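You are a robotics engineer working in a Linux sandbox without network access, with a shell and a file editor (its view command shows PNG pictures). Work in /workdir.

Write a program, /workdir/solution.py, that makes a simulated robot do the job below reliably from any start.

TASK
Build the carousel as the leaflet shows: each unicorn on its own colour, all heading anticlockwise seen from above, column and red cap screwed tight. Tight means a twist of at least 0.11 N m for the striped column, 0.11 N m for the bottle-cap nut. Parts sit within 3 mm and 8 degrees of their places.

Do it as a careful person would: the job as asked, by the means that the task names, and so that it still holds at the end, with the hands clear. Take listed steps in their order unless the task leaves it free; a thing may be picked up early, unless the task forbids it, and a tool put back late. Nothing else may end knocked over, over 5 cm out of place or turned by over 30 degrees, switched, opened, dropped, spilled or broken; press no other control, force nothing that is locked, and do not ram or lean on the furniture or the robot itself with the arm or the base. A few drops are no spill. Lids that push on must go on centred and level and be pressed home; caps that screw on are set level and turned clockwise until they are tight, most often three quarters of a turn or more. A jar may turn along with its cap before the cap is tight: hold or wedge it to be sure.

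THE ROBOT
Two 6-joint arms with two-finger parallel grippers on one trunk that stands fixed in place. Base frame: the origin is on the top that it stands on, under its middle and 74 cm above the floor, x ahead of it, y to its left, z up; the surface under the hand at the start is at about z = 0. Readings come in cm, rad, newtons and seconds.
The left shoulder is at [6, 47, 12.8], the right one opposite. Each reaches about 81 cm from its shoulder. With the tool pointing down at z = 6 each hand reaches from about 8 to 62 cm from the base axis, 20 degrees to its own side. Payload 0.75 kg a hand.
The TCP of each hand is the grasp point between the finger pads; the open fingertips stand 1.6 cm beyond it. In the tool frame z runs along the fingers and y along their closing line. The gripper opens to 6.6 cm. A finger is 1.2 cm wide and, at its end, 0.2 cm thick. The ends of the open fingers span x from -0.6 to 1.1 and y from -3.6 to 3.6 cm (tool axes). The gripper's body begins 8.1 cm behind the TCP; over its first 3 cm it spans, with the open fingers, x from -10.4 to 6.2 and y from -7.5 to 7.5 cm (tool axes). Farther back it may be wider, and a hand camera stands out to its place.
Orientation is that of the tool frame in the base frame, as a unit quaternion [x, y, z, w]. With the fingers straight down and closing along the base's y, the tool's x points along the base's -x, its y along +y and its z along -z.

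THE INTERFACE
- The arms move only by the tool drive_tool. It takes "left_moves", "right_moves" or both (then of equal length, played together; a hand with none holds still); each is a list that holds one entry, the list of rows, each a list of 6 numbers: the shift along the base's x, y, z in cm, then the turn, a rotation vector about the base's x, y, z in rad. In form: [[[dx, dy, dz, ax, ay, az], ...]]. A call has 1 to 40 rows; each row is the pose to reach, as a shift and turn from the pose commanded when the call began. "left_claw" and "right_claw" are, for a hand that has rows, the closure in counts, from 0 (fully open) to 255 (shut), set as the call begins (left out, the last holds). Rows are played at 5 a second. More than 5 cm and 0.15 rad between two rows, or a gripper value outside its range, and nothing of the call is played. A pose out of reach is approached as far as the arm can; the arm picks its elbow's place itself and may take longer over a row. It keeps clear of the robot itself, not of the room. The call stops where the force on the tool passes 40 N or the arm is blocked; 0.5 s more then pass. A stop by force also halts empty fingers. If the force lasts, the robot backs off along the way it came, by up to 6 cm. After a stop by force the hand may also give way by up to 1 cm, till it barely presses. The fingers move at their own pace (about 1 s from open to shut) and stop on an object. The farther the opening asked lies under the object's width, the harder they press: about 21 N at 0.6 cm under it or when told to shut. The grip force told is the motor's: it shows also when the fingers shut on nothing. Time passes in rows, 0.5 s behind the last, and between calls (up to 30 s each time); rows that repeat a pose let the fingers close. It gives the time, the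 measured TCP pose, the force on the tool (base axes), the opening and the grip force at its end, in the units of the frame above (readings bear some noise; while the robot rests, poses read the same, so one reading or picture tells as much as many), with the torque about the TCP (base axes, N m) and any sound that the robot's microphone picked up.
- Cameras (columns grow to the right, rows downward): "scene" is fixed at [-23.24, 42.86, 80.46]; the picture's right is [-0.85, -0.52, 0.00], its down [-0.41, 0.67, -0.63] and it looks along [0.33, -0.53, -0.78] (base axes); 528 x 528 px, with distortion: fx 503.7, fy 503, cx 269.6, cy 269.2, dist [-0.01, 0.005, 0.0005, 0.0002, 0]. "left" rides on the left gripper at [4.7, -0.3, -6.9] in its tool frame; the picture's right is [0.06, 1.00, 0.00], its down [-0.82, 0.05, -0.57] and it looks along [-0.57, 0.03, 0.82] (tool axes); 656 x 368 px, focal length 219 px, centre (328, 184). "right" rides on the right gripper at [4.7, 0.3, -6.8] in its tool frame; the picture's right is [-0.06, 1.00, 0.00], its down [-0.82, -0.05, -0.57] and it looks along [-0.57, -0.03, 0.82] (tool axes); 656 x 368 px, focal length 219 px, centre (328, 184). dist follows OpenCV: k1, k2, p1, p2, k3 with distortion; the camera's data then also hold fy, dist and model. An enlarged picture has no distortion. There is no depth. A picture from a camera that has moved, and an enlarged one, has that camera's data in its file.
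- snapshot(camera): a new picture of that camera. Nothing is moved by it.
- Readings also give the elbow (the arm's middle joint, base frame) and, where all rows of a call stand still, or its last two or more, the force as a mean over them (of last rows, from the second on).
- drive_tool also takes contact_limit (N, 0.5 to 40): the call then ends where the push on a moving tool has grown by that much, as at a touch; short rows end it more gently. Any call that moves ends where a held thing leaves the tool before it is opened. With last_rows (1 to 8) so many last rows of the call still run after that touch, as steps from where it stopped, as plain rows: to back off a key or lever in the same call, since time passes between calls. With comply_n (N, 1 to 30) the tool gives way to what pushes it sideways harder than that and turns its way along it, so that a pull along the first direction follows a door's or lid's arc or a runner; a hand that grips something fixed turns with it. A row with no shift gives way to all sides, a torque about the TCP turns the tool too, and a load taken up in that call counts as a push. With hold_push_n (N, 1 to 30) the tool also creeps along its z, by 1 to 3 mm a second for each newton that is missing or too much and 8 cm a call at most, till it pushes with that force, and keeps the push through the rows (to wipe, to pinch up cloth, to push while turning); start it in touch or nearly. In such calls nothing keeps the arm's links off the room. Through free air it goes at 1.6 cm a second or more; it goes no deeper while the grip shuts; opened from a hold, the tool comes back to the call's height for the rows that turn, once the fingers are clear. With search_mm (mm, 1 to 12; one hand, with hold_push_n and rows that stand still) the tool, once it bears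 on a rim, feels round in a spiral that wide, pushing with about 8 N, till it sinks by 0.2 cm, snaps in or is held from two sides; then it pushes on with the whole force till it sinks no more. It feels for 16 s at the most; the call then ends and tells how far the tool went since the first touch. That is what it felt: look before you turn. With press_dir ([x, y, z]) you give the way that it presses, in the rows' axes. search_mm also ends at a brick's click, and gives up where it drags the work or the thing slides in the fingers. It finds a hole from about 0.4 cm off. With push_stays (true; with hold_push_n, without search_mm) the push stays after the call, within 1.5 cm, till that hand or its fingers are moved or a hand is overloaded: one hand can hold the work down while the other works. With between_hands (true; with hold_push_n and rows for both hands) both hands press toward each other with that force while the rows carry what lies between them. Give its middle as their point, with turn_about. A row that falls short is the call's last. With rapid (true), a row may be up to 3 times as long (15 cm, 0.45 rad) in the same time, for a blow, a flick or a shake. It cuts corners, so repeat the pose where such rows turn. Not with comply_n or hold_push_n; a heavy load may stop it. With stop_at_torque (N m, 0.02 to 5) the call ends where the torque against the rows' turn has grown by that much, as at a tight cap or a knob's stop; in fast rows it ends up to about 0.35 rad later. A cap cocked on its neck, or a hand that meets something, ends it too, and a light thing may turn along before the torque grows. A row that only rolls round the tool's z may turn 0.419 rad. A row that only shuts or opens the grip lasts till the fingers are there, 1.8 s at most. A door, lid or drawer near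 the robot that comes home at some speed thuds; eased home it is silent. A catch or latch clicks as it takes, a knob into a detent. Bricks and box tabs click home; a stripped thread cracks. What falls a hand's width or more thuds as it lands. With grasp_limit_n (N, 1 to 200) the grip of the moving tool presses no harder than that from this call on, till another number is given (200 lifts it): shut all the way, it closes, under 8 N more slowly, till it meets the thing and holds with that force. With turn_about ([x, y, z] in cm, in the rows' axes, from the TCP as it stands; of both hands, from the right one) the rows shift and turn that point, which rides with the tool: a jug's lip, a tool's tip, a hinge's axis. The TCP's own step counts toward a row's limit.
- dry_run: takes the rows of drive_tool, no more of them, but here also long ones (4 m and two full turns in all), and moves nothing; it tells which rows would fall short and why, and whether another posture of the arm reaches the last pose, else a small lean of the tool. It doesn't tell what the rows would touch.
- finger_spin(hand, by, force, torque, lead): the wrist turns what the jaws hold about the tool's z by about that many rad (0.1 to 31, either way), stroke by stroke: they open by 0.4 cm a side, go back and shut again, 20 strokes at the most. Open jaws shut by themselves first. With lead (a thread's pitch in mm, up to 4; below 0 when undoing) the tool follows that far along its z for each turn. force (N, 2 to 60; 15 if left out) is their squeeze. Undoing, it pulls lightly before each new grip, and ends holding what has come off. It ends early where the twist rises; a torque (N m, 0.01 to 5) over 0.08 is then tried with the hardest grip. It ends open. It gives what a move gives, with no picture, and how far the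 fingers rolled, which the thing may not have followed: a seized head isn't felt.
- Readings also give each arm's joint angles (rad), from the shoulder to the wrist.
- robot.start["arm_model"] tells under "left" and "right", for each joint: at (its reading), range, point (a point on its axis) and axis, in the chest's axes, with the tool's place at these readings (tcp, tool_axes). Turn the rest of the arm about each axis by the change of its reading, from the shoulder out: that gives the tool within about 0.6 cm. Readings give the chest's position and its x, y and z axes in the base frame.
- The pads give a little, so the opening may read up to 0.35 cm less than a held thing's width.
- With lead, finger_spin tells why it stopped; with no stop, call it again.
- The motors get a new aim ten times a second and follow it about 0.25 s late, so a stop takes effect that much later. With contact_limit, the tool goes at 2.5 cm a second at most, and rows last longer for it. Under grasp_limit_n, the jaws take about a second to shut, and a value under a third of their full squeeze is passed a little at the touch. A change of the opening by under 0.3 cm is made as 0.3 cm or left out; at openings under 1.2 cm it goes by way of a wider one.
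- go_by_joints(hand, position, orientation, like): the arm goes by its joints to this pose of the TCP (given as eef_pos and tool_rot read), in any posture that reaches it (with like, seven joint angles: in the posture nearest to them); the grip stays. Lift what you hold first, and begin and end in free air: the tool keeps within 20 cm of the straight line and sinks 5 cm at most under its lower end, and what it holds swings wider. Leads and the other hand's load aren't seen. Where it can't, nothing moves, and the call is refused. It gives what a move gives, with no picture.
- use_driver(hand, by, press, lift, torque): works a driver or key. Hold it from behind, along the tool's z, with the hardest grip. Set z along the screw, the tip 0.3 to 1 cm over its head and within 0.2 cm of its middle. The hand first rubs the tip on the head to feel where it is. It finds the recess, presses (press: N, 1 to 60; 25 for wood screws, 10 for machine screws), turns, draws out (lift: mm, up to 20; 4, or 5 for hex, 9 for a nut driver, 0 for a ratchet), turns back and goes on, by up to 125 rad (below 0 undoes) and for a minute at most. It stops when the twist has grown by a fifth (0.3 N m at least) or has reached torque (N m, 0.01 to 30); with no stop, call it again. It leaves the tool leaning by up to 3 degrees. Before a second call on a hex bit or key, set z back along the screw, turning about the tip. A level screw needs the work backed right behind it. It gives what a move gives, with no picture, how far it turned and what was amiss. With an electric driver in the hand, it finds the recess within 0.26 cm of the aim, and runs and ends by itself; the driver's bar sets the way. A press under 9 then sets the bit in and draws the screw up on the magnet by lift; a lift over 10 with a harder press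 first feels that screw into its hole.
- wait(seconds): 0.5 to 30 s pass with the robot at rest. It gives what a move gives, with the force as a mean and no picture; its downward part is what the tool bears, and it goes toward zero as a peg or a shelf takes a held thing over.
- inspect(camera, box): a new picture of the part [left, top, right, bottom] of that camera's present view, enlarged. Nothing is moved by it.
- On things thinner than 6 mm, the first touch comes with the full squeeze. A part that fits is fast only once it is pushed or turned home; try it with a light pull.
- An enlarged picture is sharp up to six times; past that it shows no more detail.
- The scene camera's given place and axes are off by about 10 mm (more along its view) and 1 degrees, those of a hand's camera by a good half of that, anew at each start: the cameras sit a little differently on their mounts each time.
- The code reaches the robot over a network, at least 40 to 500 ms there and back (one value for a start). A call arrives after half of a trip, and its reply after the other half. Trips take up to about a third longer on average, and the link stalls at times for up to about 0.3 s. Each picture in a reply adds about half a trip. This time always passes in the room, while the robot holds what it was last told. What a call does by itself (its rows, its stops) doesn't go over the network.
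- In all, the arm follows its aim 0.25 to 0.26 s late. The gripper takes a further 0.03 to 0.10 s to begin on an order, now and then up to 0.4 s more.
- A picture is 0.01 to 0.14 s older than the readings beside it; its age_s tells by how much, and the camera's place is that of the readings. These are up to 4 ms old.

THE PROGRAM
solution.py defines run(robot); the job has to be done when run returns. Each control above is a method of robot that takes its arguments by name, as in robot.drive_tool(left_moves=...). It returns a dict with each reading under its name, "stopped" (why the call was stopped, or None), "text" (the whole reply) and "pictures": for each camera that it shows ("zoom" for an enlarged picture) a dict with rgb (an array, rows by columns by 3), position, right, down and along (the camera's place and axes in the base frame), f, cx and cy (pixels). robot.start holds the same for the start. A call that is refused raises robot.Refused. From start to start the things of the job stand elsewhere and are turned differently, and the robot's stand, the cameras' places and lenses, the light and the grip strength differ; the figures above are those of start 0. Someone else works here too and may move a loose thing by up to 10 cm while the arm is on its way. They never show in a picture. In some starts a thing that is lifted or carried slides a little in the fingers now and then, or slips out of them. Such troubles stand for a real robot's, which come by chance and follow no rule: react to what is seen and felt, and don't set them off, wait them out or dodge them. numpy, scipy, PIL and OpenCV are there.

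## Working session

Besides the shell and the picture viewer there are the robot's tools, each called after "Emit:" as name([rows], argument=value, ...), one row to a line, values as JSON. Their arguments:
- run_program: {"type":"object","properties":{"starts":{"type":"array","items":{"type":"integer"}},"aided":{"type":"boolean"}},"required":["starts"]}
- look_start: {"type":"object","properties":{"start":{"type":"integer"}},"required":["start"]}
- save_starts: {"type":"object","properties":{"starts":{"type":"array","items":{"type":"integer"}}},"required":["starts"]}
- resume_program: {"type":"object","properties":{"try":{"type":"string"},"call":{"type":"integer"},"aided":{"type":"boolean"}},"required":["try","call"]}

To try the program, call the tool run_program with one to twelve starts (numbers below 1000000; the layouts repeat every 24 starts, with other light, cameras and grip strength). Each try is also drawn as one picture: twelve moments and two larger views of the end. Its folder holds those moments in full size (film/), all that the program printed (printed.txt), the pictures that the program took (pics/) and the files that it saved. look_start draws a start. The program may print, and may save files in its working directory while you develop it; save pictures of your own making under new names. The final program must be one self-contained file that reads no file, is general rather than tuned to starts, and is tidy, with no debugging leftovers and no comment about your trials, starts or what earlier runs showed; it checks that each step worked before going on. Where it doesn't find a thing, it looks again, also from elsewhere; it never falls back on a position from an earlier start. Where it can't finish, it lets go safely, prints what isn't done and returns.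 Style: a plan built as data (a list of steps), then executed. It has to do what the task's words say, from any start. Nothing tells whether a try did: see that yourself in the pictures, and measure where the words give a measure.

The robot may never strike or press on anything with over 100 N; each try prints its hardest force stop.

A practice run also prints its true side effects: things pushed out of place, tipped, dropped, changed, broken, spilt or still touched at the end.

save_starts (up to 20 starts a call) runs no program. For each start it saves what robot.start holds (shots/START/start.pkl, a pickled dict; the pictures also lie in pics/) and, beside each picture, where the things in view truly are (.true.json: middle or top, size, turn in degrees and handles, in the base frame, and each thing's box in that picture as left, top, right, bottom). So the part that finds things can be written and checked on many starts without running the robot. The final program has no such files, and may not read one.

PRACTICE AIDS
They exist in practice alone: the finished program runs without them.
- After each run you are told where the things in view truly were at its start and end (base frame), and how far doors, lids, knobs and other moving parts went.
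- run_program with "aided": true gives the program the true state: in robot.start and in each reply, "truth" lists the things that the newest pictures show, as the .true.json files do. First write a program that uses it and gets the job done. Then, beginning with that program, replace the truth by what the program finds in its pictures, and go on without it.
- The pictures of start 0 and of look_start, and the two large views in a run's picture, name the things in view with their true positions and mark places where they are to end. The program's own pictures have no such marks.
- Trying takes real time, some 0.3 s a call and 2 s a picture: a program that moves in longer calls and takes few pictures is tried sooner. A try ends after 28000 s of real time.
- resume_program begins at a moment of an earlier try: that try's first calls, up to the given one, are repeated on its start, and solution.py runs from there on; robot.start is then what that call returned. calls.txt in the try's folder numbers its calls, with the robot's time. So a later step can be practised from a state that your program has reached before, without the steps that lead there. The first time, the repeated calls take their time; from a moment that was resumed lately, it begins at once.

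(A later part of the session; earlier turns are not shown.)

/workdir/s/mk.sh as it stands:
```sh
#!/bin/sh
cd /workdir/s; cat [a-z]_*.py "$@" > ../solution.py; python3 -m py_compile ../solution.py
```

Emit:
run_program(starts=[178,179,180,181,182,183,184,185,186,187,188,189])

```text
start 178: the program ran to its end; ended at 1251 s after 523 calls; force stops 0; side effects: none; picture: runs/088_start178/film.png
truly, at the start (base frame, cm): carousel base middle [21.3, -2.6, 3.8], turned -180.0 degrees; wooden spacer middle [20.7, 15.2, 1.1], turned -144.0 degrees; carousel deck middle [2.7, -30.0, 1.5], turned -84.0 degrees; pink carousel unicorn middle [7.9, 29.0, 4.2], turned -90.0 degrees; yellow carousel unicorn middle [1.9, 29.0, 4.2], turned -90.0 degrees; green carousel unicorn middle [13.9, 29.0, 4.2], turned -90.0 degrees; blue carousel unicorn middle [7.9, 20.0, 4.2], turned -90.0 degrees; purple carousel unicorn middle [13.9, 20.0, 4.2], turned -90.0 degrees; striped canopy middle [22.3, -20.5, 3.0], turned 90.0 degrees; striped column middle [22.0, 20.0, 6.8], turned 90.0 degrees; bottle-cap nut middle [19.6, 37.0, 0.7], turned 4.0 degrees; carousel leaflet middle [43.6, 12.8, 13.3], turned -89.0 degrees; canopy board middle [13.5, -20.5, 0.3], turned -90.0 degrees; rider board middle [12.5, 24.5, 1.1], turned -90.0 degrees
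truly, at the end (base frame, cm): carousel base middle [21.4, -2.7, 3.8], turned 178.0 degrees; carousel deck middle [21.4, -2.7, 5.4], turned -36.0 degrees; pink carousel unicorn middle [18.0, -7.1, 8.3], turned -36.0 degrees; yellow carousel unicorn middle [24.6, -7.1, 8.3], turned 36.0 degrees; green carousel unicorn middle [26.9, -0.8, 8.3], turned 108.0 degrees; blue carousel unicorn middle [21.4, 3.0, 8.3], turned 180.0 degrees; purple carousel unicorn middle [16.2, -0.9, 8.3], turned -108.0 degrees; striped canopy middle [21.3, -2.6, 15.6], turned 140.0 degrees; striped column middle [21.4, -2.7, 12.7], turned 88.0 degrees; bottle-cap nut middle [21.4, -2.7, 18.7], turned 1.0 degrees; rider board middle [12.3, 25.2, 1.1], turned -90.0 degrees; canopy board middle [13.5, -20.5, 0.3], turned -90.0 degrees; carousel leaflet middle [43.6, 12.8, 13.3], turned -89.0 degrees
1251 c523 s17 The carousel is built.
1251 c523 s17 wall 1594 peak MB 173

start 179: the program ran to its end; ended at 1154 s after 544 calls; force stops 0; side effects: none; picture: runs/088_start179/film.png
truly, at the start (base frame, cm): carousel base middle [18.6, -2.9, 3.8], turned -25.0 degrees; wooden spacer middle [3.7, 16.3, 1.3], turned 130.0 degrees; carousel deck middle [3.0, -24.3, 1.6], turned -92.0 degrees; pink carousel unicorn middle [7.9, 24.0, 4.2], turned -90.0 degrees; yellow carousel unicorn middle [1.9, 24.0, 4.2], turned -90.0 degrees; green carousel unicorn middle [13.9, 24.0, 4.2], turned -90.0 degrees; blue carousel unicorn middle [7.9, 15.0, 4.2], turned -90.0 degrees; purple carousel unicorn middle [13.9, 15.0, 4.2], turned -90.0 degrees; striped canopy middle [22.5, -28.5, 3.0], turned 85.0 degrees; striped column middle [22.0, 15.0, 6.8], turned 90.0 degrees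; bottle-cap nut middle [15.0, 31.8, 0.7], turned -66.0 degrees; carousel leaflet middle [44.7, 8.2, 13.3], turned -81.0 degrees; rider board middle [12.5, 19.5, 1.1], turned -90.0 degrees; canopy board middle [13.8, -27.7, 0.3], turned -95.0 degrees
truly, at the end (base frame, cm): carousel base middle [18.4, -3.0, 3.8], turned -25.0 degrees; carousel deck middle [18.5, -3.1, 5.4], turned -55.0 degrees; pink carousel unicorn middle [14.0, -6.5, 8.3], turned -55.0 degrees; yellow carousel unicorn middle [19.9, -8.2, 8.3], turned 17.0 degrees; green carousel unicorn middle [24.0, -3.2, 8.3], turned 89.0 degrees; blue carousel unicorn middle [20.3, 2.2, 8.3], turned 161.0 degrees; purple carousel unicorn middle [13.8, 0.2, 8.3], turned -127.0 degrees; striped canopy middle [18.4, -3.0, 15.6], turned 66.0 degrees; striped column middle [18.4, -3.0, 12.7], turned 75.0 degrees; bottle-cap nut middle [18.4, -3.0, 18.7], turned 96.0 degrees; canopy board middle [13.8, -27.7, 0.3], turned -95.0 degrees; rider board middle [12.5, 20.3, 1.1], turned -90.0 degrees; carousel leaflet middle [44.7, 8.2, 13.3], turned -81.0 degrees
922 c428 s13 Trouble: the cap is not where it was.
1154 c544 s17 The carousel is built.
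1154 c544 s17 wall 1569 peak MB 169

start 180: the program ran to its end; ended at 1102 s after 551 calls; force stops 0; side effects: none; picture: runs/088_start180/film.png
truly, at the start (base frame, cm): carousel base middle [20.0, -0.4, 3.8], turned -85.0 degrees; wooden spacer middle [2.5, 18.7, 1.3], turned -38.0 degrees; carousel deck middle [6.0, -28.9, 1.6], turned -3.0 degrees; pink carousel unicorn middle [9.7, 25.8, 4.2], turned -86.0 degrees; yellow carousel unicorn middle [3.7, 25.4, 4.2], turned -86.0 degrees; green carousel unicorn middle [15.7, 26.2, 4.2], turned -86.0 degrees; blue carousel unicorn middle [10.3, 16.8, 4.2], turned -86.0 degrees; purple carousel unicorn middle [16.3, 17.2, 4.2], turned -86.0 degrees; striped canopy middle [22.3, -21.5, 3.0], turned 89.0 degrees; striped column middle [24.4, 17.7, 6.8], turned 94.0 degrees; bottle-cap nut middle [19.9, 27.6, 1.3], turned 0.0 degrees; carousel leaflet middle [42.6, -3.1, 13.3], turned -90.0 degrees; rider board middle [14.6, 21.6, 1.1], turned -86.0 degrees; canopy board middle [13.5, -21.4, 0.3], turned -91.0 degrees
truly, at the end (base frame, cm): carousel base middle [20.6, 0.4, 3.8], turned -84.0 degrees; carousel deck middle [20.7, 0.5, 5.4], turned 11.0 degrees; pink carousel unicorn middle [21.7, -5.3, 8.3], turned 11.0 degrees; yellow carousel unicorn middle [26.4, 0.0, 8.3], turned 83.0 degrees; green carousel unicorn middle [23.1, 5.8, 8.3], turned 155.0 degrees; blue carousel unicorn middle [16.4, 4.1, 8.3], turned -133.0 degrees; purple carousel unicorn middle [15.6, -2.5, 8.3], turned -61.0 degrees; striped canopy middle [20.5, 0.3, 15.6], turned 65.0 degrees; striped column middle [20.6, 0.4, 12.7], turned 80.0 degrees; bottle-cap nut middle [20.6, 0.4, 18.7],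 turned -172.0 degrees; rider board middle [14.7, 21.7, 1.1], turned -87.0 degrees; canopy board middle [13.5, -21.4, 0.3], turned -91.0 degrees; carousel leaflet middle [42.6, -3.1, 13.3], turned -90.0 degrees
1102 c551 s17 The carousel is built.
1102 c551 s17 wall 1615 peak MB 169

start 181: the program ran to its end; ended at 1153 s after 532 calls; force stops 0; side effects: none; picture: runs/088_start181/film.png
truly, at the start (base frame, cm): carousel base middle [17.5, -1.0, 3.8], turned -107.0 degrees; wooden spacer middle [-1.3, 27.8, 1.1], turned 147.0 degrees; carousel deck middle [0.9, -29.6, 1.6], turned -78.0 degrees; pink carousel unicorn middle [8.7, 24.5, 4.2], turned -92.0 degrees; yellow carousel unicorn middle [2.8, 24.7, 4.2], turned -92.0 degrees; green carousel unicorn middle [14.7, 24.3, 4.2], turned -92.0 degrees; blue carousel unicorn middle [8.4, 15.5, 4.2], turned -92.0 degrees; purple carousel unicorn middle [14.4, 15.3, 4.2], turned -92.0 degrees; striped canopy middle [23.2, -27.5, 3.0], turned -171.0 degrees; striped column middle [22.5, 15.0, 6.8], turned 88.0 degrees; bottle-cap nut middle [20.8, 26.8, 1.3], turned -113.0 degrees; carousel leaflet middle [43.4, 4.0, 13.3], turned -91.0 degrees; canopy board middle [12.5, -23.4, 0.3], turned -85.0 degrees; rider board middle [13.2, 19.8, 1.1], turned -92.0 degrees
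truly, at the end (base frame, cm): carousel base middle [17.5, -0.9, 3.8], turned -107.0 degrees; carousel deck middle [17.5, -1.0, 5.4], turned -49.0 degrees; pink carousel unicorn middle [13.0, -4.8, 8.3], turned -49.0 degrees; yellow carousel unicorn middle [19.5, -5.9, 8.3], turned 23.0 degrees; green carousel unicorn middle [23.2, -0.4, 8.3], turned 95.0 degrees; blue carousel unicorn middle [18.6, 4.5, 8.3], turned 167.0 degrees; purple carousel unicorn middle [12.6, 1.9, 8.3], turned -118.0 degrees; striped canopy middle [17.5, -0.9, 15.6], turned -170.0 degrees; striped column middle [17.5, -0.9, 12.7], turned 73.0 degrees; bottle-cap nut middle [17.5, -0.9, 18.7], turned 75.0 degrees; canopy board middle [12.5, -23.4, 0.3], turned -85.0 degrees; rider board middle [13.3, 20.6, 1.1], turned -93.0 degrees; carousel leaflet middle [43.4, 4.0, 13.3], turned -91.0 degrees
1152 c532 s17 The carousel is built.
1152 c532 s17 wall 1704 peak MB 170

start 182: the program ran to its end; ended at 1071 s after 530 calls; force stops 0; side effects: none; picture: runs/088_start182/film.png
truly, at the start (base frame, cm): carousel base middle [19.8, -4.8, 3.8], turned 116.0 degrees; wooden spacer middle [21.6, 9.9, 1.0], turned 61.0 degrees; carousel deck middle [2.0, -29.0, 1.6], turned 25.0 degrees; pink carousel unicorn middle [7.9, 24.0, 4.2], turned -90.0 degrees; yellow carousel unicorn middle [1.9, 24.0, 4.2], turned -90.0 degrees; green carousel unicorn middle [13.9, 24.0, 4.2], turned -90.0 degrees; blue carousel unicorn middle [7.9, 15.0, 4.2], turned -90.0 degrees; purple carousel unicorn middle [13.9, 15.0, 4.2], turned -90.0 degrees; striped canopy middle [26.4, -33.3, 2.8], turned 174.0 degrees; striped column middle [22.0, 15.0, 6.8], turned 90.0 degrees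; bottle-cap nut middle [13.8, 33.2, 0.7], turned -87.0 degrees; carousel leaflet middle [42.8, 0.8, 13.3], turned -89.0 degrees; rider board middle [12.5, 19.5, 1.1], turned -90.0 degrees; canopy board middle [13.5, -25.5, 0.3], turned -90.0 degrees
truly, at the end (base frame, cm): carousel base middle [19.8, -4.7, 3.8], turned 114.0 degrees; carousel deck middle [19.7, -4.8, 5.4], turned -91.0 degrees; pink carousel unicorn middle [14.4, -4.7, 8.3], turned -91.0 degrees; yellow carousel unicorn middle [17.9, -10.1, 8.3], turned -19.0 degrees; green carousel unicorn middle [24.3, -8.1, 8.3], turned 53.0 degrees; blue carousel unicorn middle [24.3, -1.5, 8.3], turned 125.0 degrees; purple carousel unicorn middle [18.1, 0.6, 8.3], turned -165.0 degrees; striped canopy middle [19.8, -4.8, 15.6], turned -83.0 degrees; striped column middle [19.8, -4.7, 12.7], turned 58.0 degrees; bottle-cap nut middle [19.8, -4.7, 18.7], turned -131.0 degrees; canopy board middle [13.5, -25.5, 0.3], turned -90.0 degrees; rider board middle [12.4, 19.9, 1.1], turned -90.0 degrees; carousel leaflet middle [42.8, 0.8, 13.3], turned -89.0 degrees
1071 c530 s17 The carousel is built.
1071 c530 s17 wall 1426 peak MB 170

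start 183: the program ran to its end; ended at 1374 s after 528 calls; force stops 0; side effects: none; picture: runs/088_start183/film.png
truly, at the start (base frame, cm): carousel base middle [16.0, 4.0, 3.8], turned 81.0 degrees; wooden spacer middle [0.6, 18.6, 1.3], turned -73.0 degrees; carousel deck middle [4.3, -27.8, 1.6], turned 158.0 degrees; pink carousel unicorn middle [5.7, 30.4, 4.2], turned -90.0 degrees; yellow carousel unicorn middle [-0.3, 30.5, 4.2], turned -90.0 degrees; green carousel unicorn middle [11.7, 30.4, 4.2], turned -90.0 degrees; blue carousel unicorn middle [5.6, 21.4, 4.2], turned -90.0 degrees; purple carousel unicorn middle [11.6, 21.4, 4.2], turned -90.0 degrees; striped canopy middle [22.5, -18.6, 3.0], turned -84.0 degrees; striped column middle [19.7, 21.3, 6.8], turned 90.0 degrees; bottle-cap nut middle [21.0, 39.0, 0.7], turned 10.0 degrees; coin chute middle [33.0, -64.5, 4.6], turned 180.0 degrees; carousel leaflet middle [45.6, 12.3, 13.3], turned -101.0 degrees; rider board middle [10.3, 25.9, 1.1], turned -90.0 degrees; canopy board middle [14.1, -22.9, 0.3], turned -90.0 degrees; sorter base middle [31.5, -86.0, 5.1], turned -90.0 degrees
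truly, at the end (base frame, cm): carousel base middle [16.1, 4.1, 3.8], turned 82.0 degrees; carousel deck middle [16.0, 4.0, 5.4], turned -152.0 degrees; pink carousel unicorn middle [13.6, 8.8, 8.3], turned -152.0 degrees; yellow carousel unicorn middle [10.4, 3.0, 8.3], turned -80.0 degrees; green carousel unicorn middle [15.4, -1.5, 8.3], turned -8.0 degrees; blue carousel unicorn middle [21.4, 1.5, 8.3], turned 64.0 degrees; purple carousel unicorn middle [19.9, 8.1, 8.3], turned 137.0 degrees; striped canopy middle [16.0, 4.1, 15.6], turned -104.0 degrees; striped column middle [16.1, 4.1, 12.7], turned 90.0 degrees; bottle-cap nut middle [16.1, 4.1, 18.7], turned 146.0 degrees; canopy board middle [14.1, -22.9, 0.3], turned -90.0 degrees; rider board middle [10.3, 26.2, 1.1], turned -90.0 degrees; carousel leaflet middle [45.6, 12.3, 13.3], turned -101.0 degrees
1373 c528 s17 The carousel is built.
1373 c528 s17 wall 1680 peak MB 170

start 184: the program ran to its end; ended at 1215 s after 548 calls; force stops 0; side effects: none; picture: runs/088_start184/film.png
truly, at the start (base frame, cm): carousel base middle [16.2, -2.3, 3.8], turned 173.0 degrees; wooden spacer middle [-1.7, 16.7, 1.3], turned 173.0 degrees; carousel deck middle [3.0, -26.3, 1.6], turned 96.0 degrees; pink carousel unicorn middle [7.7, 25.4, 4.2], turned -96.0 degrees; yellow carousel unicorn middle [1.8, 26.0, 4.2], turned -96.0 degrees; green carousel unicorn middle [13.7, 24.8, 4.2], turned -96.0 degrees; blue carousel unicorn middle [6.8, 16.5, 4.2], turned -96.0 degrees; purple carousel unicorn middle [12.8, 15.9, 4.2], turned -96.0 degrees; striped canopy middle [21.7, -26.1, 3.0], turned -165.0 degrees; striped column middle [20.9, 15.1, 6.8], turned 84.0 degrees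; bottle-cap nut middle [18.5, 26.6, 1.3], turned 70.0 degrees; carousel leaflet middle [44.7, -14.7, 13.3], turned -89.0 degrees; canopy board middle [12.8, -23.1, 0.3], turned -89.0 degrees; rider board middle [11.9, 20.5, 1.1], turned -96.0 degrees
truly, at the end (base frame, cm): carousel base middle [16.1, -1.9, 3.8], turned 172.0 degrees; carousel deck middle [16.2, -1.9, 5.4], turned 21.0 degrees; pink carousel unicorn middle [18.2, -7.4, 8.3], turned 21.0 degrees; yellow carousel unicorn middle [21.8, -1.6, 8.3], turned 93.0 degrees; green carousel unicorn middle [17.6, 3.5, 8.3], turned 165.0 degrees; blue carousel unicorn middle [11.2, 1.2, 8.3], turned -123.0 degrees; purple carousel unicorn middle [11.8, -5.5, 8.3], turned -51.0 degrees; striped canopy middle [16.0, -1.9, 15.6], turned -176.0 degrees; striped column middle [16.1, -1.9, 12.7], turned 83.0 degrees; bottle-cap nut middle [16.1, -1.9, 18.7], turned 72.0 degrees; canopy board middle [12.8, -23.1, 0.3], turned -89.0 degrees; rider board middle [12.2, 20.7, 1.1], turned -95.0 degrees; carousel leaflet middle [44.7, -14.7, 13.3], turned -89.0 degrees
1215 c548 s17 The carousel is built.
1215 c548 s17 wall 1569 peak MB 170

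start 185: the program ran to its end; ended at 1245 s after 535 calls; force stops 0; side effects: none; picture: runs/088_start185/film.png
truly, at the start (base frame, cm): carousel base middle [19.4, -2.9, 3.8], turned -129.0 degrees; wooden spacer middle [17.7, 17.5, 1.3], turned 52.0 degrees; carousel deck middle [6.3, -29.3, 1.6], turned -142.0 degrees; pink carousel unicorn middle [8.1, 23.7, 4.2], turned -89.0 degrees; yellow carousel unicorn middle [2.1, 23.6, 4.2], turned -89.0 degrees; green carousel unicorn middle [14.1, 23.7, 4.2], turned -89.0 degrees; blue carousel unicorn middle [8.2, 14.7, 4.2], turned -89.0 degrees; purple carousel unicorn middle [14.2, 14.7, 4.2], turned -89.0 degrees; striped canopy middle [25.0, -33.8, 2.9], turned -89.0 degrees; striped column middle [22.2, 14.8, 6.8], turned 91.0 degrees; bottle-cap nut middle [18.2, 31.1, 0.7], turned 3.0 degrees; carousel leaflet middle [46.3, -4.6, 13.3], turned -92.0 degrees; rider board middle [12.7, 19.2, 1.1], turned -89.0 degrees; canopy board middle [14.4, -24.9, 0.3], turned -92.0 degrees
truly, at the end (base frame, cm): carousel base middle [18.9, -3.3, 3.8], turned -130.0 degrees; carousel deck middle [19.0, -3.4, 5.4], turned -44.0 degrees; pink carousel unicorn middle [14.9, -7.6, 8.3], turned -44.0 degrees; yellow carousel unicorn middle [21.7, -8.5, 8.3], turned 28.0 degrees; green carousel unicorn middle [24.5, -2.3, 8.3], turned 100.0 degrees; blue carousel unicorn middle [19.7, 2.0, 8.3], turned 172.0 degrees; purple carousel unicorn middle [13.8, -1.2, 8.3], turned -116.0 degrees; striped canopy middle [18.9, -3.3, 15.6], turned -5.0 degrees; striped column middle [18.9, -3.3, 12.7], turned 76.0 degrees; bottle-cap nut middle [18.9, -3.3, 18.7], turned 87.0 degrees; canopy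 board middle [14.4, -24.9, 0.3], turned -92.0 degrees; rider board middle [12.4, 19.7, 1.1], turned -89.0 degrees; carousel leaflet middle [46.3, -4.6, 13.3], turned -92.0 degrees
1245 c535 s17 The carousel is built.
1245 c535 s17 wall 1683 peak MB 169

start 186: the program ran to its end; ended at 1165 s after 530 calls; force stops 0; side effects: none; picture: runs/088_start186/film.png
truly, at the start (base frame, cm): carousel base middle [17.9, -0.5, 3.8], turned 178.0 degrees; wooden spacer middle [3.2, 12.2, 1.3], turned -171.0 degrees; carousel deck middle [3.0, -19.5, 1.6], turned -167.0 degrees; pink carousel unicorn middle [6.9, 23.3, 4.2], turned -91.0 degrees; yellow carousel unicorn middle [0.9, 23.5, 4.2], turned -91.0 degrees; green carousel unicorn middle [12.9, 23.2, 4.2], turned -91.0 degrees; blue carousel unicorn middle [6.7, 14.3, 4.2], turned -91.0 degrees; purple carousel unicorn middle [12.7, 14.2, 4.2], turned -91.0 degrees; striped canopy middle [21.1, -25.0, 3.0], turned 91.0 degrees; striped column middle [20.7, 14.0, 6.8], turned 89.0 degrees; bottle-cap nut middle [14.2, 32.5, 0.7], turned 153.0 degrees; carousel leaflet middle [46.8, 2.5, 13.3], turned -75.0 degrees; rider board middle [11.3, 18.7, 1.1], turned -91.0 degrees; canopy board middle [12.3, -25.2, 0.3], turned -89.0 degrees
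truly, at the end (base frame, cm): carousel base middle [17.6, 0.0, 3.8], turned 179.0 degrees; carousel deck middle [17.5, 0.1, 5.4], turned 168.0 degrees; pink carousel unicorn middle [18.8, 5.8, 8.3], turned 168.0 degrees; yellow carousel unicorn middle [12.5, 3.0, 8.3], turned -120.0 degrees; green carousel unicorn middle [13.3, -3.9, 8.3], turned -48.0 degrees; blue carousel unicorn middle [19.8, -4.8, 8.3], turned 24.0 degrees; purple carousel unicorn middle [23.4, 0.7, 8.3], turned 96.0 degrees; striped canopy middle [17.6, -0.1, 15.6], turned 92.0 degrees; striped column middle [17.6, 0.0, 12.7], turned 89.0 degrees; bottle-cap nut middle [17.6, 0.0, 18.7], turned -20.0 degrees; canopy board middle [12.3, -25.2, 0.3], turned -89.0 degrees; rider board middle [11.3, 18.8, 1.1], turned -92.0 degrees; carousel leaflet middle [46.8, 2.5, 13.3], turned -75.0 degrees
1164 c530 s17 The carousel is built.
1164 c530 s17 wall 1679 peak MB 168

start 187: the program ran to its end; ended at 1062 s after 511 calls; force stops 0; side effects: none; picture: runs/088_start187/film.png
truly, at the start (base frame, cm): carousel base middle [16.6, -2.6, 3.8], turned -7.0 degrees; wooden spacer middle [2.5, 18.1, 1.3], turned -129.0 degrees; carousel deck middle [1.5, -28.6, 1.6], turned -144.0 degrees; pink carousel unicorn middle [9.8, 24.4, 4.2], turned -91.0 degrees; yellow carousel unicorn middle [3.8, 24.4, 4.2], turned -91.0 degrees; green carousel unicorn middle [15.8, 24.3, 4.2], turned -91.0 degrees; blue carousel unicorn middle [9.7, 15.4, 4.2], turned -91.0 degrees; purple carousel unicorn middle [15.7, 15.3, 4.2], turned -91.0 degrees; striped canopy middle [23.9, -33.4, 2.9], turned -92.0 degrees; striped column middle [23.8, 15.2, 6.8], turned 89.0 degrees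; bottle-cap nut middle [14.3, 32.0, 0.7], turned 81.0 degrees; carousel leaflet middle [45.7, 3.5, 13.3], turned -86.0 degrees; rider board middle [14.3, 19.8, 1.1], turned -91.0 degrees; canopy board middle [13.2, -26.7, 0.3], turned -90.0 degrees
truly, at the end (base frame, cm): carousel base middle [16.8, -2.5, 3.8], turned -5.0 degrees; carousel deck middle [16.8, -2.5, 5.4], turned -122.0 degrees; pink carousel unicorn middle [12.3, 0.4, 8.3], turned -122.0 degrees; yellow carousel unicorn middle [12.7, -5.9, 8.3], turned -50.0 degrees; green carousel unicorn middle [19.0, -7.9, 8.3], turned 22.0 degrees; blue carousel unicorn middle [22.7, -2.1, 8.3], turned 94.0 degrees; purple carousel unicorn middle [18.1, 2.7, 8.3], turned 166.0 degrees; striped canopy middle [16.8, -2.5, 15.6], turned -45.0 degrees; striped column middle [16.8, -2.5, 12.7], turned 76.0 degrees; bottle-cap nut middle [16.8, -2.5, 18.7], turned -136.0 degrees; canopy board middle [13.2, -26.7, 0.3], turned -90.0 degrees; rider board middle [14.3, 20.0, 1.1], turned -91.0 degrees; carousel leaflet middle [45.7, 3.5, 13.3], turned -86.0 degrees
1062 c511 s17 The carousel is built.
1062 c511 s17 wall 1376 peak MB 170

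start 188: the program ran to its end; ended at 1307 s after 545 calls; force stops 0; side effects: none; picture: runs/088_start188/film.png
truly, at the start (base frame, cm): carousel base middle [18.0, -1.6, 3.8], turned 169.0 degrees; wooden spacer middle [23.5, 16.0, 1.3], turned -106.0 degrees; carousel deck middle [0.5, -24.1, 1.6], turned -176.0 degrees; pink carousel unicorn middle [6.9, 27.1, 4.2], turned -101.0 degrees; yellow carousel unicorn middle [1.0, 28.2, 4.2], turned -101.0 degrees; green carousel unicorn middle [12.8, 26.0, 4.2], turned -101.0 degrees; blue carousel unicorn middle [5.3, 18.3, 4.2], turned -101.0 degrees; purple carousel unicorn middle [11.2, 17.2, 4.2], turned -101.0 degrees; striped canopy middle [19.0, -30.5, 3.0], turned 112.0 degrees; striped column middle [19.1, 15.7, 6.8], turned 79.0 degrees; bottle-cap nut middle [19.0, 27.4, 1.3], turned 63.0 degrees; carousel leaflet middle [46.0, -3.3, 13.3], turned -100.0 degrees; canopy board middle [12.1, -24.2, 0.3], turned -84.0 degrees; rider board middle [10.6, 21.9, 1.1], turned -101.0 degrees
truly, at the end (base frame, cm): carousel base middle [17.8, -1.3, 3.8], turned 168.0 degrees; carousel deck middle [17.8, -1.2, 5.4], turned 63.0 degrees; pink carousel unicorn middle [22.8, -3.8, 8.3], turned 63.0 degrees; yellow carousel unicorn middle [21.9, 2.9, 8.3], turned 135.0 degrees; green carousel unicorn middle [15.3, 3.5, 8.3], turned -153.0 degrees; blue carousel unicorn middle [12.3, -2.2, 8.3], turned -81.0 degrees; purple carousel unicorn middle [16.9, -7.0, 8.3], turned -9.0 degrees; striped canopy middle [17.8, -1.2, 15.6], turned 143.0 degrees; striped column middle [17.8, -1.3, 12.7], turned 78.0 degrees; bottle-cap nut middle [17.8, -1.3, 18.7], turned -71.0 degrees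; canopy board middle [12.1, -24.2, 0.3], turned -84.0 degrees; rider board middle [10.8, 22.2, 1.1], turned -101.0 degrees; carousel leaflet middle [46.0, -3.3, 13.3], turned -100.0 degrees
731 c301 s8 Trouble: the right hand was held up on its way.
1307 c545 s17 The carousel is built.
1307 c545 s17 wall 1740 peak MB 172

start 189: the program ran to its end; ended at 1168 s after 557 calls; force stops 0; side effects: none; picture: runs/088_start189/film.png
truly, at the start (base frame, cm): carousel base middle [16.5, -3.1, 3.8], turned -114.0 degrees; wooden spacer middle [2.5, 20.0, 1.3], turned 81.0 degrees; carousel deck middle [2.4, -27.2, 1.6], turned -158.0 degrees; pink carousel unicorn middle [9.8, 27.9, 4.2], turned -99.0 degrees; yellow carousel unicorn middle [3.8, 28.9, 4.2], turned -99.0 degrees; green carousel unicorn middle [15.7, 27.0, 4.2], turned -99.0 degrees; blue carousel unicorn middle [8.4, 19.0, 4.2], turned -99.0 degrees; purple carousel unicorn middle [14.3, 18.1, 4.2], turned -99.0 degrees; striped canopy middle [23.4, -34.3, 2.8], turned -98.0 degrees; striped column middle [22.3, 16.9, 6.8], turned 81.0 degrees; bottle-cap nut middle [22.1, 28.0, 1.3], turned 106.0 degrees; carousel leaflet middle [43.3, -10.8, 13.3], turned -90.0 degrees; rider board middle [13.6, 22.8, 1.1], turned -99.0 degrees; canopy board middle [12.1, -25.6, 0.3], turned -96.0 degrees
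truly, at the end (base frame, cm): carousel base middle [16.4, -2.8, 3.8], turned -114.0 degrees; carousel deck middle [16.3, -2.8, 5.4], turned 164.0 degrees; pink carousel unicorn middle [18.0, 2.8, 8.3], turned 164.0 degrees; yellow carousel unicorn middle [11.5, 0.5, 8.3], turned -124.0 degrees; green carousel unicorn middle [11.7, -6.4, 8.3], turned -52.0 degrees; blue carousel unicorn middle [18.3, -8.3, 8.3], turned 20.0 degrees; purple carousel unicorn middle [21.9, -2.6, 8.3], turned 92.0 degrees; striped canopy middle [16.3, -2.8, 15.6], turned -101.0 degrees; striped column middle [16.4, -2.8, 12.7], turned 81.0 degrees; bottle-cap nut middle [16.4, -2.8, 18.7], turned -77.0 degrees; rider board middle [13.4, 23.7, 1.1], turned -99.0 degrees; canopy board middle [12.1, -25.6, 0.3], turned -96.0 degrees; carousel leaflet middle [43.3, -10.8, 13.3], turned -90.0 degrees
1168 c557 s17 The carousel is built.
1168 c557 s17 wall 1488 peak MB 170
```

```bash
cd /workdir; cd s; ./mk.sh; cd ..; cmp solution.py s/old/v087/solution_final.py && echo "final build restored"; for d in runs/088_*; do echo $d; grep -h " leaning " $d/log.txt | tail -1 | cut -c1-140; grep -h -A5 "AUDIT" $d/log.txt | cut -c1-200; grep -c Traceback $d/log.txt; done
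```

```text
final build restored
runs/088_start178
922 c375 leaning right pi [0.0, -0.0] ye [-0.6, 0.0] gr [4.6, -0.2] bl [-4.2, -0.3] pu [-4.6, -0.0] -> []  
1251 c523 AUDIT 4 4 
   pi sh0.85/644 lean [0.1, 0.0, 0.1] mid [-0.2, 0.1, 0.2] |0.3|
   ye sh0.74/431 lean [-0.1, 0.0, -0.3] mid [0.1, 0.2, 0.2] |0.3|
   gr sh0.74/228 lean [4.7, 0.3, -0.1] mid [-0.2, -2.5, 0.2] |2.5|
   bl sh0.88/667 lean [0.1, 0.0, 0.1] mid [-0.2, -0.1, 0.3] |0.4|
   pu sh0.81/556 lean [-4.9, 0.0, -0.1] mid [-0.3, 2.4, 0.2] |2.4|
0
runs/088_start179
863 c396 leaning right pi [-0.9, -0.0] ye [-4.7, -0.1] gr [0.2, -0.2] bl [0.0, -0.4] pu [0.9, -0.2] -> []  
1154 c544 AUDIT 4 4 
   pi sh0.80/613 lean [0.0, 4.8, 0.0] mid [2.4, -0.1, 0.4] |2.4|
   ye sh0.82/525 lean [-4.9, -0.1, -0.3] mid [-0.3, 2.3, 0.3] |2.4|
   gr sh0.88/486 lean [0.0, -0.3, 0.1] mid [0.0, -0.3, 0.3] |0.4|
   bl sh0.79/520 lean [-0.2, 0.1, 0.1] mid [-0.3, 0.3, 0.3] |0.5|
   pu sh0.77/597 lean [0.1, 4.7, 0.1] mid [2.5, -0.2, 0.4] |2.5|
0
runs/088_start180
824 c391 leaning right pi [4.7, 0.0] ye [4.8, -0.3] gr [0.2, -0.1] bl [-0.1, -0.0] pu [-0.0, -0.1] -> []  
1102 c551 AUDIT 4 4 
   pi sh0.86/491 lean [4.6, 0.0, -0.1] mid [-0.4, -2.5, 0.2] |2.5|
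   ye sh0.88/485 lean [4.6, 4.1, 0.1] mid [2.0, -2.5, 0.3] |3.2|
   gr sh0.80/437 lean [4.7, -0.0, 0.1] mid [-0.1, -2.5, 0.2] |2.5|
   bl sh0.85/718 lean [0.0, 4.6, -0.1] mid [2.4, 0.2, 0.4] |2.5|
   pu sh0.76/527 lean [4.6, 4.7, -0.0] mid [2.4, -2.4, 0.4] |3.4|
0
runs/088_start181
873 c394 leaning right pi [4.7, 0.1] ye [-4.7, -0.0] gr [4.8, -0.0] bl [1.3, -0.2] pu [-0.0, -0.2] -> []  
1152 c532 AUDIT 6 6 
   pi sh0.81/789 lean [4.7, 0.1, -0.0] mid [-0.3, -2.5, 0.2] |2.5|
   ye sh0.82/775 lean [-4.7, -0.2, -0.2] mid [-0.4, 2.4, 0.2] |2.4|
   gr sh0.84/723 lean [4.6, 0.0, 0.0] mid [0.1, -2.5, 0.2] |2.5|
   bl sh0.82/841 lean [0.0, -0.1, -0.2] mid [-0.1, 0.0, 0.3] |0.3|
   pu sh0.75/582 lean [-0.1, 0.1, 2.2] mid [-0.3, 0.1, 0.3] |0.4|
0
runs/088_start182
803 c381 leaning right pi [1.8, -0.1] ye [-0.1, -0.2] gr [-0.0, 0.0] bl [0.2, 0.0] pu [0.5, -0.4] -> []  
1071 c530 AUDIT 4 4 
   pi sh0.81/629 lean [-4.8, -0.2, -0.0] mid [-0.4, 2.4, 0.2] |2.4|
   ye sh0.82/588 lean [0.1, -0.0, -0.3] mid [-0.4, -0.4, 0.3] |0.6|
   gr sh0.87/415 lean [-0.0, -0.2, -0.1] mid [0.2, -0.4, 0.3] |0.5|
   bl sh0.83/463 lean [-0.1, 0.2, 0.2] mid [0.1, 0.2, 0.2] |0.3|
   pu sh0.81/609 lean [0.0, 0.1, -1.4] mid [-0.1, -0.2, 0.3] |0.3|
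0
runs/088_start183
1042 c393 leaning right pi [-4.3, -0.3] ye [4.4, -1.9] gr [4.5, 0.1] bl [4.7, -0.1] pu [0.2, 0.2] -> []  
1373 c528 AUDIT 6 6 
   pi sh0.81/729 lean [-4.8, -0.1, -0.3] mid [-0.4, 2.3, 0.2] |2.4|
   ye sh0.71/532 lean [4.7, -0.0, 0.0] mid [0.1, -2.5, 0.2] |2.5|
   gr sh0.86/845 lean [-0.1, 0.0, -0.0] mid [0.2, 0.1, 0.3] |0.4|
   bl sh0.81/656 lean [4.6, -0.0, -0.1] mid [-0.2, -2.5, 0.2] |2.5|
   pu sh0.83/815 lean [0.0, 0.1, 0.2] mid [-0.0, 0.2, 0.3] |0.3|
0
runs/088_start184
894 c395 leaning right pi [4.8, -0.1] ye [0.0, -0.2] gr [-4.2, -0.2] bl [4.6, 0.2] pu [0.1, 0.2] -> []  
1215 c548 AUDIT 6 6 
   pi sh0.84/737 lean [4.7, 0.0, -0.1] mid [-0.3, -2.5, 0.3] |2.5|
   ye sh0.87/770 lean [-0.0, -0.0, -0.0] mid [-0.1, -0.4, 0.2] |0.4|
   gr sh0.88/901 lean [-0.0, -0.1, -0.1] mid [-0.2, -0.4, 0.3] |0.5|
   bl sh0.81/731 lean [4.6, 0.1, 0.0] mid [0.0, -2.5, 0.2] |2.5|
   pu sh0.87/787 lean [0.1, 0.1, 0.0] mid [-0.3, -0.1, 0.3] |0.4|
0
runs/088_start185
921 c383 leaning right pi [4.7, -0.1] ye [4.6, 0.1] gr [-0.0, -0.5] bl [0.4, 0.2] pu [0.1, -0.2] -> []  
1245 c535 AUDIT 4 4 
   pi sh0.86/616 lean [4.8, 0.0, -0.0] mid [-0.4, -2.5, 0.3] |2.5|
   ye sh0.78/464 lean [4.2, 0.1, -0.4] mid [-0.4, -2.5, 0.2] |2.6|
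   gr sh0.73/336 lean [0.1, -0.0, 0.1] mid [-0.3, -0.3, 0.3] |0.5|
   bl sh0.82/551 lean [-4.5, 0.1, 0.2] mid [-0.4, 2.3, 0.2] |2.4|
   pu sh0.77/424 lean [0.1, 4.5, -0.1] mid [2.4, 0.2, 0.4] |2.4|
0
runs/088_start186
887 c398 leaning left pi [4.7, -0.1] ye [4.7, -0.1] gr [4.7, -0.3] bl [-4.2, -0.3] pu [4.6, 0.0] -> []  
1164 c530 AUDIT 5 5 
   pi sh0.78/612 lean [4.7, -0.0, 0.1] mid [-0.4, -2.5, 0.3] |2.5|
   ye sh0.77/590 lean [4.6, 0.1, -0.1] mid [-0.3, -2.5, 0.3] |2.5|
   gr sh0.86/806 lean [4.8, 0.0, 0.0] mid [-0.1, -2.5, 0.2] |2.5|
   bl sh0.86/762 lean [-4.7, -0.0, -0.0] mid [-0.3, 2.3, 0.2] |2.4|
   pu sh0.83/602 lean [4.7, 0.1, -0.0] mid [-0.4, -2.5, 0.2] |2.5|
0
runs/088_start187
795 c373 leaning left pi [-0.1, 0.3] ye [-4.6, -0.2] gr [-0.1, 0.1] bl [-0.2, 0.0] pu [-4.6, -0.0] -> []  
1062 c511 AUDIT 5 5 
   pi sh0.82/627 lean [-4.8, -0.1, -0.2] mid [-0.4, 2.4, 0.2] |2.4|
   ye sh0.85/763 lean [-4.6, -0.0, 0.1] mid [-0.1, 2.4, 0.2] |2.4|
   gr sh0.88/714 lean [4.7, -0.1, -0.1] mid [-0.1, -2.5, 0.2] |2.5|
   bl sh0.87/610 lean [4.7, -0.2, -0.1] mid [-0.3, -2.4, 0.2] |2.5|
   pu sh0.89/591 lean [-4.6, -0.1, 0.1] mid [-0.1, 2.4, 0.2] |2.4|
0
runs/088_start188
1007 c418 leaning right pi [0.0, -0.1] ye [4.6, -0.4] gr [-4.7, -0.1] bl [-0.0, 0.1] pu [4.6, 0.1] -> []  
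1307 c545 AUDIT 4 4 
   pi sh0.83/364 lean [-0.1, -0.1, -0.1] mid [-0.2, -0.2, 0.3] |0.4|
   ye sh0.86/511 lean [4.8, 0.0, 0.1] mid [-0.1, -2.5, 0.2] |2.5|
   gr sh0.87/658 lean [-4.6, -0.2, -0.3] mid [-0.2, 2.4, 0.2] |2.4|
   bl sh0.86/615 lean [-0.1, 0.1, 0.0] mid [0.3, 0.4, 0.3] |0.6|
   pu sh0.84/648 lean [4.7, -0.0, -0.3] mid [-0.2, -2.4, 0.2] |2.4|
0
runs/088_start189
902 c425 leaning left pi [4.7, -0.2] ye [4.7, -0.0] gr [4.7, -0.5] bl [4.4, -0.0] pu [-0.2, 0.2] -> []  
1168 c557 AUDIT 6 6 
   pi sh0.86/819 lean [4.7, 0.0, 0.0] mid [-0.3, -2.5, 0.2] |2.5|
   ye sh0.79/677 lean [4.6, 0.1, -0.0] mid [-0.3, -2.4, 0.2] |2.5|
   gr sh0.83/767 lean [4.7, -0.2, 0.0] mid [-0.2, -2.4, 0.2] |2.4|
   bl sh0.82/764 lean [4.6, 0.1, 0.0] mid [0.2, -2.4, 0.2] |2.5|
   pu sh0.82/771 lean [-0.1, 0.0, -0.0] mid [-0.3, 0.3, 0.2] |0.5|
0
```

```bash
cd /workdir; grep -h "LEAN" runs/059_start114/log.txt | awk '{k=$0; sub(/^[0-9]+ c[0-9]+ LEAN (\[[^]]*\] )?/,"",k); sub(/ base.*/,"",k); if(k!=p) print; p=k}' | cut -c1-170 | head -40; echo; sed -n '/== canopy on/,$p' runs/088_start180/log.txt | grep -v "settle\|register\|watch " | cut -c1-210 | head -70
```

```text
1016 c419 LEAN pi 5 ye 5 gr 5 bl 0 pu 1 base ([17.8, -0.1, 3.8], 179.0, 0) deck (68.0, 0)
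1023 c420 LEAN ['take', 'travel'] pi 5 ye 5 gr - bl 0 pu 1 base ([17.8, -0.1, 3.8], 179.0, 0) deck (68.0, 0)
1042 c428 LEAN ['close', 'set_opening'] pi 5 ye 5 gr - bl 0 pu 0 base ([17.8, -0.1, 3.8], 179.0, 0) deck (68.0, 0)
1209 c477 LEAN ['views_of', 'travel'] pi - ye - gr 5 bl 0 pu 0 base ([17.8, -0.1, 3.8], 178.0, 0) deck (67.0, 0)
1215 c479 LEAN ['watch', 'travel'] pi - ye 5 gr 5 bl 0 pu 0 base ([17.8, -0.1, 3.8], 178.0, 0) deck (67.0, 0)
1220 c481 LEAN ['rest', 'travel'] pi 5 ye 5 gr 5 bl 0 pu 0 base ([17.8, -0.1, 3.8], 178.0, 0) deck (67.0, 0)

824 c391 == canopy on the column
824 c392 choose 4.3 right canopy
830 c394 refit canopy 1x[#90 sh 0.83 sup 140 d [0.52, -0.29, 0.18] [0.1, -0.9, -0.0]]
834 c398 refit canopy 1x[#91 sh 0.82 sup 129 d [0.02, -0.02, -0.03] [0.0, -0.1, -0.0]]
838 c400 take right canopy grip [1.36, 0.0, 5.09] [-0.26, -0.0, -0.97] F [0.3, -0.6, -0.6] M [0.06, 0.12, -0.04] open 2.55
841 c402 check_load 1x[#92 sh 0.88 sup 111 d [0.05, 0.0, -0.02] [-0.0, -0.2, 0.0]] part [22.57, -21.68, 5.61] yaw 0.2 tilt [-0.3, -0.7] 
847 c404 check_load 1x[#93 sh 0.82 sup 101 d [0.02, -0.02, -0.04] [0.3, -0.4, -0.1]] part [20.45, -0.05, 19.79] yaw -21.4 tilt [-0.6, 0.6] 
858 c409 measure 1x[#94,95 sh 0.78 sup 249 d [-0.2, -0.26, 0.15] [-0.2, 0.9, 0.1]] off [0.21, 0.09, 6.37] [-1.0, 0.6, -29.9]
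860 c410 line_up 
863 c411 press_to True to 2.53 at 2.35 F [0.1, 1.5, -5.6] M [0.32, -0.17, 0.02] open 2.55
866 c412 press_to True to -0.10 at 0.09 F [0.3, 1.8, -0.7] M [0.02, 0.03, 0.01] open 2.55
866 c412 gets_home True off [0.07, -0.01, 0.09] [0.2, -0.5, -29.9]
866 c412 insert [0.07, -0.01, 0.09] [0.2, -0.5, -29.9] F [0.3, 1.8, -0.7] M [0.02, 0.03, 0.01] open 2.55
875 c417 fit_seated 0.78 [-0.01, -0.06, 0.13] [0.0, 0.1, -0.0]
875 c417 check_seat canopy 1x[#96 sh 0.78 sup 153 d [-0.01, -0.06, 0.13] [0.0, 0.1, -0.0]] [20.33, 0.12, 13.18] yaw -20.3 tilt [-0.3, 0.3]  base 
875 c417 == cap on the stud
875 c418 choose 3.8 left cap
879 c420 refit cap 1x[#97 sh 0.73 sup 43 d [-0.01, 0.31, 0.63] [-4.6, -5.9, 0.3]]
884 c424 refit cap 1x[#98 sh 0.81 sup 53 d [-0.02, -0.02, -0.09] [-2.3, -1.0, 0.1]]
890 c427 take left cap grip [0.25, 0.0, 1.91] [-0.0, -0.0, -1.0] F [1.6, -2.5, 1.3] M [0.22, 0.26, 0.03] open 2.94
893 c429 check_load 1x[#99 sh 0.85 sup 39 d [-0.03, 0.03, 0.15] [-0.3, 2.5, 0.0]] part [20.21, 27.87, 5.56] yaw 0.3 tilt [-0.3, 2.9] 
897 c431 check_load 1x[#100 sh 0.98 sup 42 d [0.06, -0.01, -0.06] [-1.1, 2.7, 0.0]] part [20.21, 0.29, 20.74] yaw 9.6 tilt [0.2, -2.4] 
902 c435 measure 1x[#101,102 sh 0.78 sup 66 d [-0.09, -0.0, 0.11] [-1.1, -0.4, 0.1]] off [0.02, -0.12, 1.34] [0.5, -1.5, 0.0]
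903 c436 line_up 
906 c437 press_to True to -0.37 at 0.41 F [0.8, -3.4, 2.6] M [-0.06, -0.08, 0.01] open 2.94
906 c439 measure 1x[#103,104 sh 0.77 sup 68 d [-0.02, 0.01, 0.03] [-1.4, -0.9, 0.2]] off [-0.0, 0.02, 0.38] [-0.3, -1.9, 0.0]
906 c439 gets_home True off [-0.0, 0.02, 0.38] [-0.3, -1.9, 0.0]
906 c439 insert [-0.0, 0.02, 0.38] [-0.3, -1.9, 0.0] F [0.8, -3.4, 2.6] M [-0.06, -0.08, 0.01] open 2.94
917 c444 fit_seated 0.84 [0.02, -0.02, 0.03] [2.3, 0.6, 0.0]
917 c444 check_seat cap 1x[#105 sh 0.84 sup 54 d [0.02, -0.02, 0.03] [2.3, 0.6, 0.0]] [20.32, -0.07, 18.63] yaw 9.7 tilt [-0.3, -0.5]  base 
917 c444 == cap screwed tight
927 c448 refit cap 1x[#106 sh 0.93 sup 59 d [-0.01, -0.25, 0.13] [0.8, 0.0, 0.0]]
932 c452 refit cap 1x[#107 sh 0.95 sup 66 d [0.03, 0.04, -0.13] [0.2, -0.4, -0.0]]
935 c454 take left cap grip [0.31, -0.0, 2.14] [0.0, 0.0, -1.0] F [-0.9, 3.1, -0.2] M [0.03, -0.06, 0.04] open 2.89
946 c457 relax F [4.3, -12.1, 22.2] M [-0.04, -0.13, 0.05] open 2.87 [20.25, -0.01, 20.47]
947 c458 spin False -2.79 push 15.00
952 c461 refit cap 1x[#108 sh 0.87 sup 61 d [-0.14, -0.07, 0.15] [-0.2, -0.6, 0.0]]
955 c463 regrip [20.33, -0.31, 18.49] yaw 0.0 tilt [0.0, 0.0] 
965 c466 relax F [-0.4, 2.6, 11.7] M [-0.44, -0.07, 0.01] open 2.93 [20.22, 0.03, 20.13]
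966 c467 spin False -2.79 push 15.00
971 c470 refit cap 1x[#109 sh 0.94 sup 66 d [-0.1, -0.08, 0.09] [-0.2, 0.1, -0.0]]
974 c472 regrip [20.28, -0.25, 18.41] yaw -0.0 tilt [0.1, 0.0] 
985 c475 relax F [0.4, -0.4, 12.9] M [-0.33, -0.23, 0.05] open 2.93 [20.17, 0.1, 20.17]
986 c476 spin False -2.79 push 15.00
991 c479 refit cap 1x[#110 sh 0.93 sup 65 d [-0.14, -0.09, 0.12] [0.1, 0.1, -0.0]]
994 c481 regrip [20.29, -0.28, 18.31] yaw -0.0 tilt [-0.1, -0.0] 
1000 c483 STOPPED left ['carry_out', 'carry_out', 'screw', 'spin', 'command'] stopped in row 20 (left hand): the torque grew by the amount asked; the commanded pose is now the measured one F [2.5, -8.0, 5.7] M 
1001 c484 relax F [-1.7, 6.6, 0.0] M [-0.31, 0.1, -0.06] open 2.87 [20.29, -0.07, 20.08]
1002 c485 spin True 0.18 push 15.00
1005 c488 refit cap 1x[#111 sh 0.97 sup 70 d [0.17, -0.47, 0.06] [-0.4, 0.1, -0.0]]
1011 c491 regrip [20.31, -0.27, 18.23] yaw 0.0 tilt [-0.1, -0.0] 
1034 c515 relax F [1.2, -10.6, 22.4] M [0.2, 0.05, 0.07] open 2.87 [20.27, 0.0, 20.08]
1036 c516 wring 0.07 [(0.02, 2.793), (0.04, 2.747), (0.03, 2.693), (0.03, 2.648), (0.0, 2.595), (0.04, 2.546), (0.05, 2.492), (0.0, 2.443), (0.01, 2.389), (0.02, 2.347), (0.04, 2.288), (-0.01, 2.246), (0.04, 2.
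1042 c518 STOPPED left ['carry_out', 'carry_out', 'screw', 'spin', 'command'] stopped in row 15 (left hand): the torque grew by the amount asked; the commanded pose is now the measured one F [0.2, -0.3, 0.5] M 
1042 c519 relax F [-2.9, 7.8, -0.7] M [-0.33, 0.06, 0.07] open 2.89 [20.24, 0.03, 19.91]
1044 c520 spin True -0.09 push 15.00
1047 c523 refit cap 4x[#112 sh 0.93 sup 41 d [0.48, -0.84, 0.3] [-0.1, -0.2, -0.0]]
1050 c525 regrip [21.03, -0.02, 18.21] yaw -0.0 tilt [0.2, 0.0] 
1056 c531 relax F [-2.8, 3.7, 10.1] M [-0.33, -0.05, 0.53] open 2.85 [21.03, 0.33, 19.72]
1057 c532 wring 0.31 [(-0.04, 2.766), (0.12, 2.724), (0.07, 2.672), (0.19, 2.63), (0.31, 2.588), (0.53, 2.545), (-0.0, 2.545)]
1070 c538 search canopy 1 [0.78, 0.69] [20.81, 0.02, 13.31] yaw -0.0 tilt [-0.3, 0.2] 
1074 c540 fit_seated 0.82 [0.04, 0.0, 0.05] [1.3, 1.0, 0.0]
1074 c540 check_seat cap 1x[#114 sh 0.82 sup 53 d [0.04, 0.0, 0.05] [1.3, 1.0, 0.0]] [20.98, 0.31, 18.29] yaw 30.0 tilt [-0.3, -0.6]  base 
1074 c540 == hands clear
1078 c541 == audit
1102 c551 AUDIT 4 4 
   pi sh0.86/491 lean [4.6, 0.0, -0.1] mid [-0.4, -2.5, 0.2] |2.5|
   ye sh0.88/485 lean [4.6, 4.1, 0.1] mid [2.0, -2.5, 0.3] |3.2|
   gr sh0.80/437 lean [4.7, -0.0, 0.1] mid [-0.1, -2.5, 0.2] |2.5|
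   bl sh0.85/718 lean [0.0, 4.6, -0.1] mid [2.4, 0.2, 0.4] |2.5|
```

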